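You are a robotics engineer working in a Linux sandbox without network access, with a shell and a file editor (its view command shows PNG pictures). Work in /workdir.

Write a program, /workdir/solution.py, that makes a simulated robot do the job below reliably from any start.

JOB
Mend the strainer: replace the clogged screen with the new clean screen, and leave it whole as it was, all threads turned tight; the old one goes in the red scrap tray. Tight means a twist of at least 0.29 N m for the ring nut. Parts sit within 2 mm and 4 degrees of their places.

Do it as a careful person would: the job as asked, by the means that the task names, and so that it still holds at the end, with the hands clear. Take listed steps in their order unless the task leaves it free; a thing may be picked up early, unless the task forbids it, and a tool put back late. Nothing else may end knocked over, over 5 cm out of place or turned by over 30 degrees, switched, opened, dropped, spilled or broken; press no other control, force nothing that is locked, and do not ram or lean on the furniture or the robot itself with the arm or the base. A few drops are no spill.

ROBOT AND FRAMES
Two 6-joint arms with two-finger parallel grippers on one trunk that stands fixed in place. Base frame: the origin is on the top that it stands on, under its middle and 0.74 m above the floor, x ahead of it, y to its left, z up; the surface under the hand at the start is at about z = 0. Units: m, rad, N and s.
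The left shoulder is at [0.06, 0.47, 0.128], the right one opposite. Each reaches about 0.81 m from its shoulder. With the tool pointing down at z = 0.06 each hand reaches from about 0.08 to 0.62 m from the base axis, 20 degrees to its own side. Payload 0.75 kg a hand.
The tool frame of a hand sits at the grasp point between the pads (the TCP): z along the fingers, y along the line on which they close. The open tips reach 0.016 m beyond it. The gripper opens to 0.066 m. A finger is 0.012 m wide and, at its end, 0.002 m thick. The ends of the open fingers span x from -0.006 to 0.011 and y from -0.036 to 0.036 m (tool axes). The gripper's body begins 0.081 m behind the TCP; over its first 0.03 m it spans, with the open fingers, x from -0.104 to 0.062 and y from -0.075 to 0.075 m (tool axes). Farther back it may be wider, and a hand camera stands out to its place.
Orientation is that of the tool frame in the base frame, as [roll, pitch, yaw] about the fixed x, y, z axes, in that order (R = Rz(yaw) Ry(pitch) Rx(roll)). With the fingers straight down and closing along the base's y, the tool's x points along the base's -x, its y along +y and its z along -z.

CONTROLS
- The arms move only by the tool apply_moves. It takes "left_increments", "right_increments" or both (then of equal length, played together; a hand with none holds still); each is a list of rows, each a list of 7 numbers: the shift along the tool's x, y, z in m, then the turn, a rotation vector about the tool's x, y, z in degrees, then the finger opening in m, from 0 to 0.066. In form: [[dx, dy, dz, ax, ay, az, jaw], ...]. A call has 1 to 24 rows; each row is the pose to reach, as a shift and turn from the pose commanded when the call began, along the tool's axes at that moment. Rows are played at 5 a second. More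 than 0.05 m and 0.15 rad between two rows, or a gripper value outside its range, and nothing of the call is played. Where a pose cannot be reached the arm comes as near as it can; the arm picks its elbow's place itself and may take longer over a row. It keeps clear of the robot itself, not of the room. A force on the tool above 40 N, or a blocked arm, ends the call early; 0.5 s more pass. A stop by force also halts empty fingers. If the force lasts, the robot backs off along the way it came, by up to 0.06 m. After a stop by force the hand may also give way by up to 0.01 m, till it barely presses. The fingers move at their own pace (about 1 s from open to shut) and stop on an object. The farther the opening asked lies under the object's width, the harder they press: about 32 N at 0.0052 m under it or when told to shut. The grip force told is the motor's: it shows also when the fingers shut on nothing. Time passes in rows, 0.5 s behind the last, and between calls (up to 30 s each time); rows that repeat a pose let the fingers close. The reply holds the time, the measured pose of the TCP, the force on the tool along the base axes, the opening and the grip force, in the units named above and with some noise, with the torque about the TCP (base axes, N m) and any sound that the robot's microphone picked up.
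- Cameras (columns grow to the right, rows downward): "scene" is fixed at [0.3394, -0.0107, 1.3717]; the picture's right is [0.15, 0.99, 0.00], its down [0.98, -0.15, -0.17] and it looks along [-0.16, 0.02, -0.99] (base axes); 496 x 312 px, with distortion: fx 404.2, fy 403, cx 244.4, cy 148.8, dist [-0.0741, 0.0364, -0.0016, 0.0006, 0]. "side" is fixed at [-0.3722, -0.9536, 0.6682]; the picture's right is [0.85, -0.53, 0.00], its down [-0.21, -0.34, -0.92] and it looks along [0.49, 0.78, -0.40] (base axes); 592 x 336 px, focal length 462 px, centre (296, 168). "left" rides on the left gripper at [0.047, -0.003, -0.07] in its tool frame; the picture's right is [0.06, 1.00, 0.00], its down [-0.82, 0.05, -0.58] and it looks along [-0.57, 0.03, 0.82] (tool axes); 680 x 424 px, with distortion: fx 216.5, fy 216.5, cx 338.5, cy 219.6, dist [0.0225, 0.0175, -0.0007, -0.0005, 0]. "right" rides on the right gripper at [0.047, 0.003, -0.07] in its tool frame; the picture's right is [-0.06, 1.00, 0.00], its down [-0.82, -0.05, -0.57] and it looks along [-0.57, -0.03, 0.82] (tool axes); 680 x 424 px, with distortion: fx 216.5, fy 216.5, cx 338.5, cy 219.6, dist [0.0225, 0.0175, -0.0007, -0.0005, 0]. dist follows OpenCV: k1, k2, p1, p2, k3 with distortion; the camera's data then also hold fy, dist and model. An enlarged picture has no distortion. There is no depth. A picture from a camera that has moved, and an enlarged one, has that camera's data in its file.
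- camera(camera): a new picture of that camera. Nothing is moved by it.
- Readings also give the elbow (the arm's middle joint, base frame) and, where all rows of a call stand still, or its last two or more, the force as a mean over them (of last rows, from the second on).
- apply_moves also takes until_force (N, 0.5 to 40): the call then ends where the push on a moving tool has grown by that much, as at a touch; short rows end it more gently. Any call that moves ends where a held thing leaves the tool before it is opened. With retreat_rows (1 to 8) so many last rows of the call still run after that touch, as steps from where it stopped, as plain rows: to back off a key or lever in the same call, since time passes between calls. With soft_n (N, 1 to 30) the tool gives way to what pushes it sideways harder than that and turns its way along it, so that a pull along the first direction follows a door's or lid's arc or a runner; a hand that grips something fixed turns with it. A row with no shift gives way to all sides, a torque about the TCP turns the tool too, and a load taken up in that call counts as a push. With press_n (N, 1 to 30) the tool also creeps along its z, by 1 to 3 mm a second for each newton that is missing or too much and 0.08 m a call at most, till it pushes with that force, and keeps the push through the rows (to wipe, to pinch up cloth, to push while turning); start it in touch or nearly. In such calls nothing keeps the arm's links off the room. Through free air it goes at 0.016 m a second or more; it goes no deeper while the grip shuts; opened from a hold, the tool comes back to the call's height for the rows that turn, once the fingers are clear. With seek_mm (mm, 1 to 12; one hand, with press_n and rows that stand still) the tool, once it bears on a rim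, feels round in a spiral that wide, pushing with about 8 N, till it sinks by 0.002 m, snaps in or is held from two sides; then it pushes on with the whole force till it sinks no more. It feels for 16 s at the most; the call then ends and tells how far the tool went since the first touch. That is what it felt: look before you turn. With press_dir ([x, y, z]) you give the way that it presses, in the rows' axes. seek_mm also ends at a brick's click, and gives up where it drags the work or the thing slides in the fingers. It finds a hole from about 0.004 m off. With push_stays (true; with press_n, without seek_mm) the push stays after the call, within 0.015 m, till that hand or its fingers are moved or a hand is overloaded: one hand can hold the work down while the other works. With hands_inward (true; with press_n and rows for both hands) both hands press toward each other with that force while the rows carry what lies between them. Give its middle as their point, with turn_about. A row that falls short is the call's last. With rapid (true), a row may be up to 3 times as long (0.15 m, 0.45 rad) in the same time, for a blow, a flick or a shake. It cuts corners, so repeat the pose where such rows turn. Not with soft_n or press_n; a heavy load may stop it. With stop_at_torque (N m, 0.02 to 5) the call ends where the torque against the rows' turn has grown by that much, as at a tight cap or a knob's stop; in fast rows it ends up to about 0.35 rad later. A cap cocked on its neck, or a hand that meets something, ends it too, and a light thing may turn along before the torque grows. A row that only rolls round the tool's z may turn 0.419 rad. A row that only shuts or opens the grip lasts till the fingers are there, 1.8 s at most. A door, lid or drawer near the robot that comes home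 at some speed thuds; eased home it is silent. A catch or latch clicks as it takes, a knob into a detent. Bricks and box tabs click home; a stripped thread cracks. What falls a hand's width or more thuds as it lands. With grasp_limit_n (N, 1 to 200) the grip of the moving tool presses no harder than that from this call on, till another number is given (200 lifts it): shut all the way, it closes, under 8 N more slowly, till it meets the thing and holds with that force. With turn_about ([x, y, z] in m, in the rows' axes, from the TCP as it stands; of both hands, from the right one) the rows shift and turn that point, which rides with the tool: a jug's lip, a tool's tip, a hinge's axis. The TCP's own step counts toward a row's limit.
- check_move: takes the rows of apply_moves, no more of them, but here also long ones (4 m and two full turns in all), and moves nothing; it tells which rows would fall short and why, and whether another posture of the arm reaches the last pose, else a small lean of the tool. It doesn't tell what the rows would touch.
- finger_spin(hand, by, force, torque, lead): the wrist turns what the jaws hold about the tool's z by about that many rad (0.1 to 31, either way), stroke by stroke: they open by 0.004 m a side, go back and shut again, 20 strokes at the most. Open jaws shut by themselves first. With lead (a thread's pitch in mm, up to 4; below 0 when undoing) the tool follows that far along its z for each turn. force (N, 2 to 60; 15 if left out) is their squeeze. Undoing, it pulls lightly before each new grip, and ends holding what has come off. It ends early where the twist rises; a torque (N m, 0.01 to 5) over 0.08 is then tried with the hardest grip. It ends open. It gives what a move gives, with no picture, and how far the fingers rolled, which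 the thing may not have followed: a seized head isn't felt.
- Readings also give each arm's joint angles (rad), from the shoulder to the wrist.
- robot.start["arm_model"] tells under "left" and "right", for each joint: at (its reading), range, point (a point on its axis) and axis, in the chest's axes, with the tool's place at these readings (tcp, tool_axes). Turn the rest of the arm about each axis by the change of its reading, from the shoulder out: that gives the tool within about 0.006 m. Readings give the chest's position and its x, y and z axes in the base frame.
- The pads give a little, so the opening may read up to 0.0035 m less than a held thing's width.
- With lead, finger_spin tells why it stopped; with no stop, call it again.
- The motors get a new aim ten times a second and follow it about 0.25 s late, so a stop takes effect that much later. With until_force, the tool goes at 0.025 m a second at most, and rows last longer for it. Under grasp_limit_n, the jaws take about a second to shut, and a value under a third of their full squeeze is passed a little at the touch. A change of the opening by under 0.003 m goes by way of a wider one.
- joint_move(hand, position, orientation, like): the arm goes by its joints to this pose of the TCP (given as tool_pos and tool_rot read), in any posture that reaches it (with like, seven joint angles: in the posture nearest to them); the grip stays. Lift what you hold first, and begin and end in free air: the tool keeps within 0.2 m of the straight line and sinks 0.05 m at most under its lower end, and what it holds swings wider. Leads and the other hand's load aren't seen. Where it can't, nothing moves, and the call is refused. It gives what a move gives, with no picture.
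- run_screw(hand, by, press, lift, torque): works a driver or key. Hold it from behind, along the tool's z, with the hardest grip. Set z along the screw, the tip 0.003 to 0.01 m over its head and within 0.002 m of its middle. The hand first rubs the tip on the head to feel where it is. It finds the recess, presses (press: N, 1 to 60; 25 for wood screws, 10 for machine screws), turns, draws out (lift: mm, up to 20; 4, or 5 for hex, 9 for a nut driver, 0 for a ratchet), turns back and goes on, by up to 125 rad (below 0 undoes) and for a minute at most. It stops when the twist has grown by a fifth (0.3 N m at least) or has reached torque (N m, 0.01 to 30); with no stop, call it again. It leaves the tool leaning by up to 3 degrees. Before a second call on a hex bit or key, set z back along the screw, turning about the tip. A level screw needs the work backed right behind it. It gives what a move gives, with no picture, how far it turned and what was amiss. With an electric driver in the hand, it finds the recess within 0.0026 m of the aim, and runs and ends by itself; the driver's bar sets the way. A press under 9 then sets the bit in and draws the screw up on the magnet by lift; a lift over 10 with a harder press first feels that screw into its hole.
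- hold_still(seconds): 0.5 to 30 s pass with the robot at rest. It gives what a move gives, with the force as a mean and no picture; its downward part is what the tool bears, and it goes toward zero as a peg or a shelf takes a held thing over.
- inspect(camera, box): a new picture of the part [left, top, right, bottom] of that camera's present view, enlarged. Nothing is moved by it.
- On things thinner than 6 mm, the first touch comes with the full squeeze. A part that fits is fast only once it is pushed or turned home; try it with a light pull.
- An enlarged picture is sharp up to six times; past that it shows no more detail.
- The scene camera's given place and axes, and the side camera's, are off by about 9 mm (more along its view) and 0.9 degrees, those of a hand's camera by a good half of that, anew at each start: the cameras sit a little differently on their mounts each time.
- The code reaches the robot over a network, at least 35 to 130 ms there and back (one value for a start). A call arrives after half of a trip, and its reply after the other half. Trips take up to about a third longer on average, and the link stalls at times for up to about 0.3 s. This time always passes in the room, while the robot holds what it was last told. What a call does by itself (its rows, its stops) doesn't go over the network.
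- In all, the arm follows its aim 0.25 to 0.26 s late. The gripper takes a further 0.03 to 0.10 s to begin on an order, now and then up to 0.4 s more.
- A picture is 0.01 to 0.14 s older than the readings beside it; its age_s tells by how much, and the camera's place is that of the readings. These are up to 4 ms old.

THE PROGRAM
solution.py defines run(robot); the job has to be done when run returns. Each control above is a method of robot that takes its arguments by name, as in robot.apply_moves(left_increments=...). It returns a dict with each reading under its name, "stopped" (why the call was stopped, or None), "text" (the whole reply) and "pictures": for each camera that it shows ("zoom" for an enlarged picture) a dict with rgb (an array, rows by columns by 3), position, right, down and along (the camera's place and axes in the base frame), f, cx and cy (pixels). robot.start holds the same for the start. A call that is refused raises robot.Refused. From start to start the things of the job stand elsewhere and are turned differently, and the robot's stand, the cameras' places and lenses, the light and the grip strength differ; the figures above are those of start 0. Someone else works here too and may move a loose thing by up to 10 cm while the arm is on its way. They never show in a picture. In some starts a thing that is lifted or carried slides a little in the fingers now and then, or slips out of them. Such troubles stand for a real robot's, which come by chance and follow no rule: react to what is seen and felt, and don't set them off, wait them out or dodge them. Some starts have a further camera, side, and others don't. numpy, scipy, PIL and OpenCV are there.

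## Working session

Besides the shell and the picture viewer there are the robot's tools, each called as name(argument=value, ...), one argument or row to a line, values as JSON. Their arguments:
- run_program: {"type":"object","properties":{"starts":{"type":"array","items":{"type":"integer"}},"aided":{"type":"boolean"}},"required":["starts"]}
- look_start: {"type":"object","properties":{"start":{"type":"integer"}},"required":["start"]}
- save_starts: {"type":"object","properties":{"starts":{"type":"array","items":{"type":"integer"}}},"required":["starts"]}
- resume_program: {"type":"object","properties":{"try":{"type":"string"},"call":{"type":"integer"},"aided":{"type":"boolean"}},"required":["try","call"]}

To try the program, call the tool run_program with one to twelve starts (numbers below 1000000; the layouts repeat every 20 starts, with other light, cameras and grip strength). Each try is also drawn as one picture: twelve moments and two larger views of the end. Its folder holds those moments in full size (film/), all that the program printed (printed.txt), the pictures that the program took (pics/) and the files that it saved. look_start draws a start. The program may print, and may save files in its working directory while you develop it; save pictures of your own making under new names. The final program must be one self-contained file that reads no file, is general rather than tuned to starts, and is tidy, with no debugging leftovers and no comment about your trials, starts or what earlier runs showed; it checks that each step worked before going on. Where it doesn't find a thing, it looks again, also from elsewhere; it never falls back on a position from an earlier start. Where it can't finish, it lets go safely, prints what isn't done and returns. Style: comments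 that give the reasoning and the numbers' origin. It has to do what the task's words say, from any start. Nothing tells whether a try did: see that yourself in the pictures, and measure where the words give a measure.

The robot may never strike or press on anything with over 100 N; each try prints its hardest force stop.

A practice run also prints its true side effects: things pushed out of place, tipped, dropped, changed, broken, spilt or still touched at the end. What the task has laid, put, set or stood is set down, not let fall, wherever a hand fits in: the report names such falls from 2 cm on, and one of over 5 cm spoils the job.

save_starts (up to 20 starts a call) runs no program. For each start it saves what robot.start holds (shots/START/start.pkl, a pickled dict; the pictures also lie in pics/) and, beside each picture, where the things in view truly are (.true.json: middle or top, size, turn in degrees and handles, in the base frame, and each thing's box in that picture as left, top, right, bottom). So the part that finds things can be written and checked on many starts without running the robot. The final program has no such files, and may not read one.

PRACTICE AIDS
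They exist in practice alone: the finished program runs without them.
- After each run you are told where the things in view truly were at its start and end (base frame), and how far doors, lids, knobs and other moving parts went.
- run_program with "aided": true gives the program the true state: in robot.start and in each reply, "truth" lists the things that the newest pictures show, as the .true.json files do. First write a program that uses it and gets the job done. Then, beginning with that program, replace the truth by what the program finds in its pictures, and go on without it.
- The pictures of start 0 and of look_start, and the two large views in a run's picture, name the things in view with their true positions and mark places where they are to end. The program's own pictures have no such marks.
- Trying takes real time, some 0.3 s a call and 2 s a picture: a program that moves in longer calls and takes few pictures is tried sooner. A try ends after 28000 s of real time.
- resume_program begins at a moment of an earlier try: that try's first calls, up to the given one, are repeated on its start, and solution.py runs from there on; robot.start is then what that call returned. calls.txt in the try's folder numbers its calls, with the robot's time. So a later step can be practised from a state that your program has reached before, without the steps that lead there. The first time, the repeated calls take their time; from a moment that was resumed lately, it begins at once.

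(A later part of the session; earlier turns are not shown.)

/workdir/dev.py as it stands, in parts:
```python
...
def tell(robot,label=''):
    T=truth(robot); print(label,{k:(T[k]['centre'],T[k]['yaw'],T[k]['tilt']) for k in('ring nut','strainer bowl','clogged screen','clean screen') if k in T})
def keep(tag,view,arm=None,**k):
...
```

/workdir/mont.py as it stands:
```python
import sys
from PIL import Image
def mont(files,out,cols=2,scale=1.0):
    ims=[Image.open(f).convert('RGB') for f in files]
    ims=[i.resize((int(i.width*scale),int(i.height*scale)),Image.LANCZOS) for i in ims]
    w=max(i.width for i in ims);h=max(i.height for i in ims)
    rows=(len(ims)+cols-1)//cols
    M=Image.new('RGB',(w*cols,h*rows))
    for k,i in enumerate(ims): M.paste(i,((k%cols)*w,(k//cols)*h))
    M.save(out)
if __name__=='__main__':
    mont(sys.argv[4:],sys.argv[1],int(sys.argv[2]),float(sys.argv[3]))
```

```bash
cd /workdir; D=$(ls -d runs/* | tail -1); cat $D/printed.txt | sed "s/'strainer bowl'/bowl/; s/, 'clogged.*//" | cut -c1-150; python3 mont.py v/m.png 3 0.9 $(ls $D/pics/*zoom.png | tail -6)
```

```text
mount True [ 9.8485 -8.1977 -6.2743 -4.7582  0.7746  2.7483]
plate [0.1897 0.0736 0.    ] [ 0.9999 -0.0131] [-0.0001  0.1135  0.0652  2.9362  0.8654  1.6244] [-0.      0.     -0.0021]
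sighted 6 t 27.7 p [189.9  73.8 129.8] tilt [-0.2  0.3] F [-3.5, 11.9, -3.3] Tz 0.06 w 0.066 0.2 q6 -1.127  [-0.2 -0.2  0.2]
sighted 5 t 30.5 p [191.3  74.8  80.2] tilt [0.1 0.1] F [4.2, -13.5, -3.3] Tz 0.0 w 0.066 0.0 q6 -1.133  [-1.6 -1.2 -0.2]
sighted 4 t 36.9 p [191.2  75.5  54.7] tilt [-0.1  0.2] F [-3.9, 15.3, -2.2] Tz -0.01 w 0.066 0.1 q6 -1.129  [-1.5 -1.9 -0.7]
grip t 44.3 p [190.   73.4  51.9] tilt [0.1 0.5] F [-3.1, 9.6, 5.5] Tz 0.01 w 0.0582 32.9 q6 -1.127  [-0.3  0.2  2.1]
a1 0.1 t 45.3 p [190.   73.4  51.9] tilt [-0.1  0.1] F [6.4, -20.0, -0.2] Tz -0.32 w 0.0582 32.9 q6 -1.127  
a2 2.0 t 46.2 p [189.8  73.5  52. ] tilt [0.1 0.1] F [8.3, -20.5, -7.1] Tz -0.18 w 0.0582 33.1 q6 -1.093  
a4 4.2 t 47.2 p [189.8  73.7  52. ] tilt [0.3 0.2] F [9.8, -24.5, -11.2] Tz -0.11 w 0.0579 32.4 q6 -1.049  
a7 7.2 t 48.2 p [189.9  73.8  52.1] tilt [-0.1  0.1] F [2.1, -7.6, -19.9] Tz -0.15 w 0.0577 32.5 q6 -1.005  
a10 10.2 t 49.1 p [189.9  73.8  52.2] tilt [-0.1  0.1] F [4.7, -13.2, -17.0] Tz -0.06 w 0.0582 32.5 q6 -0.951  
a15 14.6 t 50.1 p [189.5  74.   52.3] tilt [-0.   0.2] F [2.2, -6.4, -24.4] Tz -0.18 w 0.0582 32.6 q6 -0.874  
a20 20.4 t 51.1 p [189.4  74.   52.4] tilt [-0.1  0.2] F [6.9, -16.3, -22.9] Tz -0.08 w 0.0582 32.1 q6 -0.773  
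a30 29.9 t 52.2 p [189.1  74.1  52.5] tilt [-0.1  0.2] F [4.7, -12.6, -26.6] Tz -0.13 w 0.0582 32.8 q6 -0.606  
a45 45.1 t 53.4 p [188.9  74.3  52.6] tilt [-0.1  0.3] F [0.7, -2.1, -29.2] Tz -0.1 w 0.058 32.0 q6 -0.339  
a60 59.8 t 54.6 p [188.5  74.4  52.8] tilt [-0.1  0.4] F [0.5, -6.9, -24.1] Tz -0.14 w 0.058 32.1 q6 -0.082  
turned t 58.4 p [187.7  71.   54.1] tilt [-0.2 -0.5] F [1.8, -17.1, -25.0] Tz -0.08 w 0.058 32.4 q6 2.011  
 {'ring nut': ([0.2, 0.08, 0.047], 89.0, 0), bowl: ([0.2, 0.08, 0.071], -90.0, 0)
sighted 4 t 60.1 p [192.3  72.2  67.8] tilt [ 1. -2.] F [-0.9, -0.9, -9.8] Tz -0.03 w 0.066 0.1 q6 2.016  
grip t 74.9 p [189.2  74.2  54.8] tilt [0.1 0.3] F [-1.9, 5.5, 3.2] Tz -0.01 w 0.058 33.0 q6 -1.131  
turned t 80.3 p [189.   73.9  56. ] tilt [-0. -0.] F [3.3, -15.9, -0.7] Tz -0.08 w 0.058 33.3 q6 2.005  
 {'ring nut': ([0.2, 0.08, 0.049], -92.0, 0), bowl: ([0.2, 0.08, 0.071], -90.0, 0)
sighted 4 t 82.1 p [190.6  73.6  56.6] tilt [-0.1 -0.1] F [4.3, -11.7, -2.0] Tz -0.01 w 0.0661 0.0 q6 2.007  
grip t 97.0 p [188.6  73.6  56.9] tilt [-0.1 -0.1] F [4.7, -15.1, 0.9] Tz -0.07 w 0.0575 33.1 q6 -1.134  
turned t 102.4 p [190.   74.7  57.8] tilt [-0.5  0.3] F [-4.2, 9.4, 9.4] Tz -0.16 w 0.0575 32.4 q6 1.993  
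 {'ring nut': ([0.2, 0.08, 0.05], 88.0, 0), bowl: ([0.2, 0.08, 0.071], -90.0, 0)
sighted 4 t 104.1 p [191.7  71.6  57.1] tilt [-0.3 -0.3] F [-4.1, 6.2, 2.3] Tz -0.04 w 0.0659 0.0 q6 1.997  
grip t 118.9 p [189.6  74.2  57.4] tilt [0.1 0. ] F [4.7, -12.9, -0.2] Tz 0.01 w 0.0581 33.0 q6 -1.14  
turned t 124.4 p [188.9  73.6  58.7] tilt [-0.2  0.1] F [-5.2, 12.3, 4.3] Tz -0.08 w 0.0581 32.8 q6 1.998  
 {'ring nut': ([0.2, 0.08, 0.052], -92.0, 0), bowl: ([0.2, 0.08, 0.071], -90.0, 0)
sighted 4 t 126.0 p [191.   71.4  58.7] tilt [ 0.  -0.6] F [-2.0, 5.9, 2.3] Tz -0.06 w 0.0658 0.1 q6 2.0  
Traceback (most recent call last):
  File "solution.py", line 540, in run
    arm.settle(downward(S,z,Y1)); turn(arm,S,z,Y1,Y0); arm.settle(downward(S,z,Y0)); arm.set_jaw(0.0); show(arm,'grip')
                                  ~~~~^^^^^^^^^^^^^^^
  File "solution.py", line 527, in turn
    return arm.play(path[1:],1,**k)
           ~~~~~~~~^^^^^^^^^^^^^^^^
  File "solution.py", line 435, in play
    reply = self.robot.apply_moves(**{self.side + "_increments": rows + rows[-1:] * hold}, **options)
Refused: row 1 steps farther than a row can; nothing moved
```

View /workdir/v/m.png

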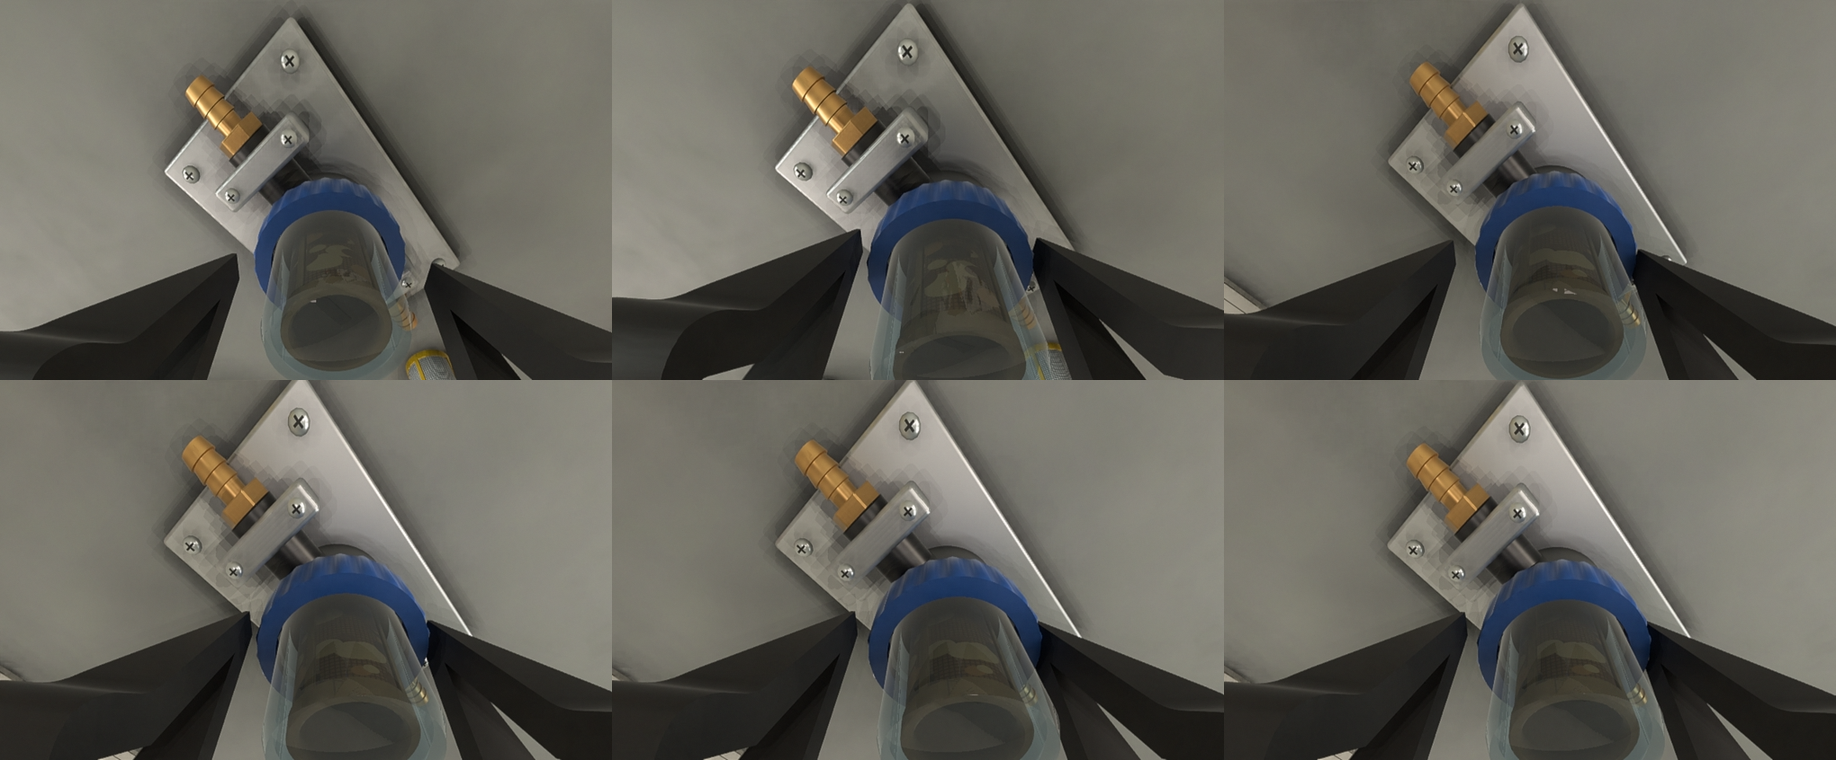

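```bash
cd /workdir && ls && cat build.sh && cat src/a_geometry.py
```

```text
an2.pkl
an2.py
an3.py
an3_offs+base.pkl
an3_offs+flex.pkl
an3_offs.pkl
an4.pkl
an4.py
an5.py
an6.py
an7.py
an8.py
ba0.py
ba1.pkl
ba1.py
build.sh
dev.py
e1.py
e2.py
e3.py
e4.py
e5.py
lib0.py
mont.py
pics
runs
shots
solution.py
src
start0
t1.py
tab.py
v
vis0.py
#!/bin/bash
cd /workdir; cat src/[a-c]_*.py "$@" > solution.py; python3 -c "import ast;ast.parse(open('solution.py').read())"
import cv2
import numpy as np
from scipy import ndimage
from scipy.optimize import least_squares
from scipy.spatial.transform import Rotation

MM = 0.001
DEG = np.pi / 180
UP = np.array([0.0, 0.0, 1.0])
FINGERS_DOWN = np.diag([-1.0, 1.0, -1.0])


class Failed(Exception):
    """A step that could not be done; the text says what is missing."""


# ---------------------------------------------------------------- geometry

def rotation(vector):
    return cv2.Rodrigues(np.asarray(vector, float))[0]


def rotation_vector(matrix):
    return Rotation.from_matrix(matrix).as_rotvec()


def frame(position=(0, 0, 0), axes=np.eye(3)):
    """A pose as a 4 x 4 matrix."""
    pose = np.eye(4)
    pose[:3, :3], pose[:3, 3] = axes, position
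    return pose


def inverse(pose):
    return frame(-pose[:3, :3].T @ pose[:3, 3], pose[:3, :3].T)


def apply(pose, points):
    return np.asarray(points, float) @ pose[:3, :3].T + pose[:3, 3]


def nudged(pose, change):
    """The pose shifted by change[:3] and turned about its own origin by change[3:], in outer axes."""
    return frame(pose[:3, 3] + change[:3], rotation(change[3:]) @ pose[:3, :3])


def difference(goal, pose):
    """The change that nudges pose into goal."""
    return np.r_[goal[:3, 3] - pose[:3, 3], rotation_vector(goal[:3, :3] @ pose[:3, :3].T)]


def raised(pose, height):
    return frame(pose[:3, 3] + height * UP, pose[:3, :3])


def at_height(pose, z):
    return raised(pose, z - pose[2, 3])


def downward(place, z, yaw):
    """A tool pose with the fingers down. The hand's camera looks toward the heading yaw."""
    return frame([place[0], place[1], z], rotation(yaw * UP) @ FINGERS_DOWN)


def heading(angle):
    return np.array([np.cos(angle), np.sin(angle)])


def wrapped(angle):
    return (angle + np.pi) % (2 * np.pi) - np.pi


def norm(vectors):
    return np.linalg.norm(vectors, axis=-1)


class View:
    """A picture, its lens and the camera's pose (x right, y down, z along)."""

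    def __init__(self, picture, pose=None):
        self.picture = picture
        self.rgb = np.ascontiguousarray(picture["rgb"])
        self.size = np.array(self.rgb.shape[1::-1])
        self.focal = np.array([picture["f"], picture.get("fy", picture["f"])])
        self.centre = np.array([picture["cx"], picture["cy"]])
        self.dist = np.array(picture.get("dist", np.zeros(5)), float)
        if pose is None:
            u, _, vt = np.linalg.svd(np.column_stack([picture[k] for k in ("right", "down", "along")]))
            pose = frame(picture["position"], u @ vt)
        self.pose = pose
        self.eye = pose[:3, 3]

    def posed(self, pose):
        return View(self.picture, pose)

    def depth(self, points):
        return (np.asarray(points, float) - self.eye) @ self.pose[:3, 2]

    def project(self, points):
        local = (np.asarray(points, float) - self.eye) @ self.pose[:3, :3]
        depth = np.maximum(local[..., 2], 1e-3)
        x, y = local[..., 0] / depth, local[..., 1] / depth
        if self.dist.any():
            k1, k2, p1, p2, k3 = self.dist
            r2 = np.minimum(x * x + y * y, 4.0)     # the lens formula holds only inside the picture
            k = 1 + r2 * (k1 + r2 * (k2 + r2 * k3))
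            x, y = (x * k + 2 * p1 * x * y + p2 * (r2 + 2 * x * x),
                    y * k + 2 * p2 * x * y + p1 * (r2 + 2 * y * y))
        return np.stack([x, y], -1) * self.focal + self.centre

    def on_level(self, pixels, z):
        """Where the rays through these pixels meet the height z."""
        flat = ((np.asarray(pixels, float) - self.centre) / self.focal).reshape(-1, 1, 2)
        flat = cv2.undistortPoints(flat, np.eye(3), self.dist).reshape(-1, 2)
        rays = np.c_[flat, np.ones(len(flat))] @ self.pose[:3, :3].T
        points = self.eye + rays * ((z - self.eye[2]) / np.minimum(rays[:, 2:], -1e-3))
        return points.reshape(np.shape(pixels)[:-1] + (3,))

    def shows(self, pixels, margin=3):
        return np.all((pixels > margin) & (pixels < self.size - 1 - margin), axis=-1)

    def grey(self):
        return cv2.cvtColor(self.rgb, cv2.COLOR_RGB2GRAY).astype(np.float32)

    def flattened(self, image, plane, half, step):
        """The image redrawn on a square grid in the plane's x (rows) and y (columns)."""
        ticks = np.arange(-round(half / step), round(half / step) + 1) * step
        x, y = np.meshgrid(ticks, ticks, indexing="ij")
        pixels = self.project(apply(plane, np.stack([x, y, 0 * x], -1))).astype(np.float32)
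        return cv2.remap(image, pixels[..., 0], pixels[..., 1], cv2.INTER_CUBIC,
                         borderMode=cv2.BORDER_REPLICATE), ticks


def sample(image, pixels):
    """The image's values between pixels; any shape of pixels, one or more channels."""
    flat = np.asarray(pixels, np.float32).reshape(-1, 2)
    padded = np.resize(flat, (-(-len(flat) // 256) * 256, 2)).reshape(-1, 256, 2)
    values = cv2.remap(image, padded, None, cv2.INTER_LINEAR, borderMode=cv2.BORDER_REPLICATE)
    return values.reshape((-1,) + image.shape[2:])[:len(flat)].reshape(np.shape(pixels)[:-1] + image.shape[2:])


def peak_shift(before, peak, after):
    """Where a parabola through three samples peaks, from the middle one."""
    return 0.5 * (before - after) / np.minimum(before - 2 * peak + after, -1e-9)
```

```bash
cd /workdir && cat src/b_vision.py src/c_arm.py
```

```text
# ---------------------------------------------------------------- the strainer's plate

# The eight cross-head screws in the plate's frame (origin on the bench under the strainer's axis,
# y along the pipe): four in the corners, four on the pipe clamps. Triangulated from many views.
SCREWS = np.array([[sx * x, sy * y, z] for x, y, z in ((32, 60, 8.0), (16, 42, 31.2))
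                   for sx in (-1, 1) for sy in (-1, 1)]) * MM


def high_pass(image, step):
    return image - cv2.GaussianBlur(image, (0, 0), 1.2 * MM / step)


def cross_scores(flat, step, angles):
    """How much each spot of a flattened picture looks like a screw's recess (4.2 x 0.7 mm slots)."""
    half, pad = int(2.8 * MM / step), 30
    fine = np.arange(-4 * half - 1.5, 4 * half + 2) * step / 4
    x, y = np.meshgrid(fine, fine, indexing="ij")
    flat, scores = high_pass(flat, step), []
    for angle in angles:
        a, b = abs(x * np.cos(angle) + y * np.sin(angle)), abs(y * np.cos(angle) - x * np.sin(angle))
        slots = ((np.maximum(a, b) < 2.1 * MM) & (np.minimum(a, b) < 0.35 * MM)).astype(np.float32)
        slots = cv2.resize(slots, None, fx=0.25, fy=0.25, interpolation=cv2.INTER_AREA)
        template = -cv2.GaussianBlur(np.pad(slots, pad), (0, 0), 0.25 * MM / step)
        scores.append(cv2.matchTemplate(flat, high_pass(template, step)[pad:-pad, pad:-pad],
                                        cv2.TM_CCOEFF_NORMED))
    return np.pad(np.max(scores, axis=0), half)


def search_plate(view, place):
    """The plate's pose as this view has it, searched within 6 cm of place at any turn; or None."""
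    step, plane = 0.35 * MM, frame([place[0], place[1], SCREWS[0, 2]])
    flat, ticks = view.flattened(view.grey(), plane, 0.13, step)
    scores = cross_scores(flat, step, np.arange(0, 90, 15) * DEG)
    peaks = np.argwhere((scores == ndimage.maximum_filter(scores, 11)) & (scores > 0.5))
    peaks = peaks[np.argsort(-scores[tuple(peaks.T)])][:30]
    if len(peaks) < 5:
        return None
    seen = (ticks[peaks] + place[:2]) @ [1, 1j]
    # Any two crosses may be two of the corner screws: that fixes place, turn and scale. The clamps'
    # screws stand higher, so on the corner screws' level they show pushed away from the camera.
    model, eye = SCREWS[:, :2] @ [1, 1j], view.eye[:2] @ [1, 1j]
    push = (view.eye[2] - SCREWS[0, 2]) / (view.eye[2] - SCREWS[:, 2])
    a, b = np.nonzero(~np.eye(len(seen), dtype=bool))
    best = (0.0,)
    for i, j in ((0, 1), (0, 2), (0, 3), (1, 2)):
        turn = (seen[a] - seen[b]) / (model[i] - model[j])
        centre = seen[a] - turn * model[i]
        shown = eye + (centre[:, None] + turn[:, None] * model - eye) * push
        gaps = abs(shown[:, :, None] - seen)
        votes = np.maximum(0, 1 - (gaps.min(2) / (5 * MM)) ** 2).sum(1)
        votes[(abs(abs(turn) - 1) > 0.17) | (abs(centre - place[:2] @ [1, 1j]) > 0.06)] = 0
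        k = votes.argmax()
        if votes[k] > best[0]:
            best = (votes[k], gaps[k], centre[k], np.angle(turn[k]))
    if best[0] < 3.8:
        return None
    _, gaps, centre, yaw = best
    found = gaps.min(1) < 5 * MM
    pixels = view.project(apply(plane, np.c_[ticks[peaks[gaps.argmin(1)]], np.zeros(8)]))[found]
    guess = frame([centre.real, centre.imag, 0], rotation(yaw * UP))
    spread = np.r_[[0.02] * 3, [6 * DEG] * 3]
    fit = least_squares(lambda x: np.r_[(view.project(apply(nudged(guess, x), SCREWS[found])) - pixels).ravel(),
                                        x / spread], np.zeros(6), x_scale=spread, loss="soft_l1")
    plate, count = refine_plate(view, nudged(guess, fit.x), spread)
    return plate if count >= 5 else None


def refine_plate(view, plate, spread, reach=3 * MM):
    """The plate's pose refitted to the screws found within reach, and how many of them agree.

    spread is how far the given pose may be off (m and rad); it settles what few screws leave open.
    """
    step, grey, numbers, pixels = 0.15 * MM, view.grey(), [], []
    for number, screw in enumerate(SCREWS):
        plane = plate @ frame(screw)
        if not view.shows(view.project(plane[:3, 3]), 12):
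            continue
        flat, ticks = view.flattened(grey, plane, reach + 2.8 * MM, step)
        scores = cross_scores(flat, step, [0.0])
        i, j = np.unravel_index(scores.argmax(), scores.shape)
        if scores[i, j] > 0.57 and max(abs(ticks[[i, j]])) < reach - step:
            shift = peak_shift(*scores[i - 1:i + 2, j]), peak_shift(*scores[i, j - 1:j + 2])
            numbers.append(number)
            pixels.append(view.project(apply(plane, np.r_[ticks[[i, j]] + step * np.array(shift), 0])))
    numbers, pixels = np.array(numbers, int), np.array(pixels)
    while len(numbers) >= 2:
        def misses(x):
            return view.project(apply(nudged(plate, x), SCREWS[numbers])) - pixels
        fit = least_squares(lambda x: np.r_[misses(x).ravel() / 0.3, x / spread], np.zeros(6),
                            x_scale=spread, loss="soft_l1")
        miss = norm(misses(fit.x))
        if miss.max() < 1.2:
            return nudged(plate, fit.x), len(numbers)
        numbers, pixels = np.delete(numbers, miss.argmax()), np.delete(pixels, miss.argmax(), 0)
    return plate, 0


# ---------------------------------------------------------------- the fingers

def finger_edges(width, count):
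    """Points on the three straight edges that outline each fingertip for the hand's camera.

    In the tool's frame: the end, the far edge and the outer edge, fitted to pictures of the open
    fingers. The second result tells on which side of each edge the background lies.
    """
    edges = np.array([[[7.11, -0.10, 16.0], [0.11, -0.10, 16.09]],
                      [[-2.11, 0.10, 14.09], [-14.02, 3.46, -18.91]],
                      [[12.48, 10.96, -4.0], [9.00, 2.58, 14.0]]]) * MM + [0, width / 2, 0]
    edges = np.concatenate([edges * [1, -1, 1], edges])
    along = np.linspace(0, 1, count)[:, None]
    return edges[:, :1] * (1 - along) + edges[:, 1:] * along, np.repeat([1, -1], 3)


def fit_mount(view, width):
    """The camera's true pose in the tool's frame, from the dark fingers' outline; or None."""
    def outline(pose, count):
        points, sides = finger_edges(width, count)
        pixels = view.posed(pose).project(points)
        run = pixels[:, -1] - pixels[:, 0]
        normals = run[:, ::-1] * [1, -1] * (sides / norm(run))[:, None]
        return points, pixels, normals[:, None]

    # The mount is off by up to 15 mm: try every shift for "brighter outside than inside".
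    light = cv2.GaussianBlur(np.log(view.rgb.max(2).astype(np.float32) + 8), (0, 0), 2)
    points, _, normals = outline(view.pose, 6)
    ticks = np.arange(-20, 21) * MM
    shifts = np.stack(np.meshgrid(ticks, ticks, ticks[::2]), -1).reshape(-1, 3)
    pixels = view.project(points - shifts[:, None, None])
    contrast = sample(light, pixels + 5 * normals) - sample(light, pixels - 5 * normals)
    change = np.r_[shifts[np.clip(contrast, -0.4, 0.4).mean((1, 2)).argmax()], 0, 0, 0]

    grey, spread = view.grey(), np.r_[[10 * MM] * 3, [0.3 * DEG] * 3]
    for reach in (12, 4, 3):
        _, pixels, normals = outline(nudged(view.pose, change), 14)
        steps = np.arange(-reach, reach + 0.1, 0.25)
        slope = ndimage.gaussian_filter1d(sample(grey, pixels[:, :, None] + steps[:, None] * normals[:, None]),
                                          4, order=1)
        seen = pixels + steps[slope.argmax(2)][..., None] * normals
        clear = (slope.max(2) > 0.4) & view.shows(seen)

        def misses(x):
            _, lines, across = outline(nudged(view.pose, x), 2)
            return ((seen - lines[:, :1]) * across).sum(2)[clear]
        change = least_squares(lambda x: np.r_[misses(x) / 0.5, x / spread], change, x_scale=spread,
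                               loss="cauchy").x
    good = np.zeros_like(clear)
    good[clear] = abs(misses(change)) < 0.8
    return nudged(view.pose, change) if good.mean() > 0.7 and good.mean(1).min() > 0.25 else None


# ---------------------------------------------------------------- the arms

OPEN = 0.066
# Half the band within which friction holds each joint still while its command changes (rad),
# measured by stepping the command to and fro.
FRICTION_BAND = np.array([2.7, 18.0, 7.5, 2.0, 4.5, 3.5]) * 1e-3
# How far the joints' zeros (rad) and the arm's foot (m) are usually off their readings.
CALIBRATION_SPREAD = np.r_[np.array([0.7, 0.5, 0.6, 2.0, 2.0, 2.0]) * DEG, 7 * MM, 4 * MM, 4 * MM]


class Arm:
    """One arm, moved in true poses: readings are corrected by what its camera saw of the plate."""

    def __init__(self, robot, side):
        self.robot, self.side = robot, side
        start = robot.start
        model = start["arm_model"][side]
        used = [i for i, axis in enumerate(model["axis"]) if any(axis)]
        chest = frame(start["chest position"], np.array(start["chest axes"]).T)
        self.axes = np.array(model["axis"])[used] @ chest[:3, :3].T
        self.axes /= norm(self.axes)[:, None]
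        self.pivots = apply(chest, np.array(model["point"])[used])
        self.shoulder = self.pivots[1]
        self.zero = np.array(model["at"])[used]
        self.limits = np.array(model["range"])[used]
        u, _, vt = np.linalg.svd(np.array(model["tool_axes"]).T)
        self.home = chest @ frame(model["tcp"], u @ vt)
        self.used = used
        self.q = np.array(start[side + "_joint angles"])[used]
        self.slack = np.zeros(6)            # how far each joint's command is ahead of the joint
        self.calibration = np.zeros(9)      # joint zeros and the foot's shift
        self.sightings = []                 # joint readings with the tool's true pose at them
        self.touch_up = np.eye(4)           # what the last sighting added to the calibration
        self.jaw = OPEN
        self.read(start)
        self.lens = View(start["pictures"][side])
        self.told_mount = inverse(self.forward(self.q)[0]) @ self.lens.pose
        self.mount = self.told_mount

    # -- kinematics

    def forward(self, q):
        """The tool's pose at these joint angles, and its Jacobian."""
        pose, axes, pivots = np.eye(4), [], []
        for axis, pivot, angle in zip(self.axes, self.pivots, q - self.zero):
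            axes.append(pose[:3, :3] @ axis)
            pivots.append(apply(pose, pivot))
            turn = rotation(axis * angle)
            pose = pose @ frame(pivot - turn @ pivot, turn)
        pose = pose @ self.home
        return pose, np.c_[np.cross(axes, pose[:3, 3] - np.array(pivots)), axes].T

    def solve(self, goal, q):
        """Joint angles near q for this pose, or None."""
        for _ in range(30):
            pose, jacobian = self.forward(q)
            miss = difference(goal, pose)
            if abs(miss).max() < 1e-6:
                return q
            step = np.linalg.solve(jacobian.T @ jacobian + 1e-7 * np.eye(6), jacobian.T @ miss)
            q = q + step * min(1, 0.4 / abs(step).max())
        return None

    def modelled(self, q, calibration):
        return frame(calibration[6:]) @ self.forward(q + calibration[:6])[0]

    @property
    def pose(self):
        return self.touch_up @ self.modelled(self.q, self.calibration)

    def joints_for(self, goal, near):
        """The readings at which the tool truly is at goal, or None if it cannot be there."""
        offsets = self.calibration[:6]
        q = self.solve(frame(-self.calibration[6:]) @ inverse(self.touch_up) @ goal, near + offsets)
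        if q is None:
            return None
        q = q - offsets
        return q if np.all((q > self.limits[:, 0] + 0.05) & (q < self.limits[:, 1] - 0.05)) else None

    # -- readings and pictures

    def read(self, reply):
        self.reply = reply
        self.width = reply[self.side + "_gripper_width"]
        told = frame(reply[self.side + "_tool_pos"],
                     Rotation.from_euler("xyz", reply[self.side + "_tool_rot"]).as_matrix())
        self.q = self.solve(told, np.array(reply[self.side + "_joint angles"])[self.used])

    def picture(self, points=None):
        """A picture of the hand's camera at its true pose; enlarged on these points, if given."""
        if points is None:
            view = View(self.robot.camera(camera=self.side)["pictures"][self.side])
        else:
            view = enlarged(self.robot, self.side, self.lens.posed(self.pose @ self.mount), points)
        self.q = self.solve(view.pose @ inverse(self.told_mount), self.q)
        return view.posed(self.pose @ self.mount)

    def calibrate_mount(self):
        corners = [[x, y, z] for x, z in ((0.022, 0.016), (-0.02, -0.015)) for y in (-0.056, 0.056)]
        view = self.picture(apply(self.pose, corners))
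        mount = fit_mount(view.posed(self.told_mount), self.jaw)
        if mount is not None:
            self.mount = mount
        return mount is not None

    def calibrate(self, plate, plate_is_known):
        """Fit the joints' zeros to the sightings; the plate's place and turn too, if still open."""
        def placed(x):
            return plate if plate_is_known else nudged(plate, np.r_[x[9:11], 0, 0, 0, x[11]])

        def misses(x):
            poses = [difference(placed(x) @ tool, self.modelled(q, x[:9])) for q, tool in self.sightings]
            return np.r_[(np.array(poses) / np.r_[[0.5 * MM] * 3, [0.15 * DEG] * 3]).ravel(), x / spread]
        spread = np.r_[CALIBRATION_SPREAD, 0.1, 0.1, 1.0]
        x = least_squares(misses, np.r_[self.calibration, 0, 0, 0], x_scale=spread).x
        self.calibration, self.touch_up = x[:9], np.eye(4)
        return placed(x)

    def sight(self, plate):
        """Correct the pose by a picture of the plate's screws. Gives the picture and their count."""
        view = self.picture(around(plate, (0.042, 0.072), (0.0, 0.04)))
        seen, count = refine_plate(view, plate, np.r_[[2 * MM] * 3, [0.4 * DEG] * 3], 4 * MM)
        if count >= 3:
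            self.touch_up = plate @ inverse(seen) @ self.touch_up
        return view.posed(self.pose @ self.mount), count

    # -- motion

    def play(self, path, hold, **options):
        """Send one call through these joint angles, each led by the friction band the way it turns."""
        begun, slack, last = self.q, self.slack, self.q
        start, rows = self.forward(begun + slack)[0], []
        for q in path:
            turning = abs(q - last) > 0.8e-3
            slack = np.where(turning, np.sign(q - last) * FRICTION_BAND, slack)
            last = np.where(turning, q, last)
            shift = inverse(start) @ self.forward(last + slack)[0]
            rows.append([*shift[:3, 3].tolist(), *(rotation_vector(shift[:3, :3]) / DEG).tolist(), self.jaw])
        reply = self.robot.apply_moves(**{self.side + "_increments": rows + rows[-1:] * hold}, **options)
        self.read(reply)
        # A joint that did not move has all of the step still ahead of it; one that did is at the
        # edge of its band.
        lead = np.clip(last + slack - self.q, -FRICTION_BAND, FRICTION_BAND)
        self.slack = np.where((abs(self.q - begun) > 2.5e-3) & (abs(last - begun) > 2.5e-3), slack, lead)
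        return reply

    def move(self, goal, pace=0.025, hold=1, **options):
        """Go straight to goal, by at most pace (m) a row."""
        while True:
            start = self.pose
            change = difference(goal, start)
            count = int(max(norm(change[:3]) / pace, norm(change[3:]) / 0.1)) + 1
            path = [self.q]
            for k in range(1, min(count, 24 - hold) + 1):
                path.append(self.joints_for(nudged(start, change * k / count), path[-1]))
                if path[-1] is None:
                    raise Failed(f"the {self.side} arm cannot reach {goal[:3, 3].round(3)}")
            reply = self.play(path[1:], hold, **options)
            if reply["stopped"] or count <= 24 - hold:
                return reply

    def off(self, goal, lever=0.0):
        """How far the point lever beyond the TCP is from where goal has it: sideways, in height, and the turn."""
        pose = self.pose
        miss = apply(goal, [0, 0, lever]) - apply(pose, [0, 0, lever])
        return norm(miss[:2]), abs(miss[2]), norm(difference(goal, pose)[3:])

    def settle(self, goal, within=0.6 * MM, lever=0.0, pace=0.025, tries=6):
        """Go to goal and correct what friction leaves."""
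        for _ in range(tries):
            reply = self.move(goal, pace)
            sideways, height, turn = self.off(goal, lever)
            if reply["stopped"] or (sideways < within and height < 2.5 * within and turn < within / MM * DEG):
                break
        return reply

    def set_jaw(self, width, **options):
        self.jaw = float(width)
        return self.play([self.q], 3, **options)


def around(pose, half, heights):
    """The corners of an upright box about this pose."""
    return apply(pose, [[x, y, z] for x in (-half[0], half[0]) for y in (-half[1], half[1]) for z in heights])


def enlarged(robot, camera, view, points):
    """A new picture of the part of this camera's view that holds the points."""
    pixels = view.project(points)
    low = np.clip(pixels.min(0), 0, view.size - 30)
    high = np.clip(pixels.max(0), low + 30, view.size)
    box = [int(v) for v in (*low, *high)]
    return View(robot.inspect(camera=camera, box=box)["pictures"]["zoom"])
```

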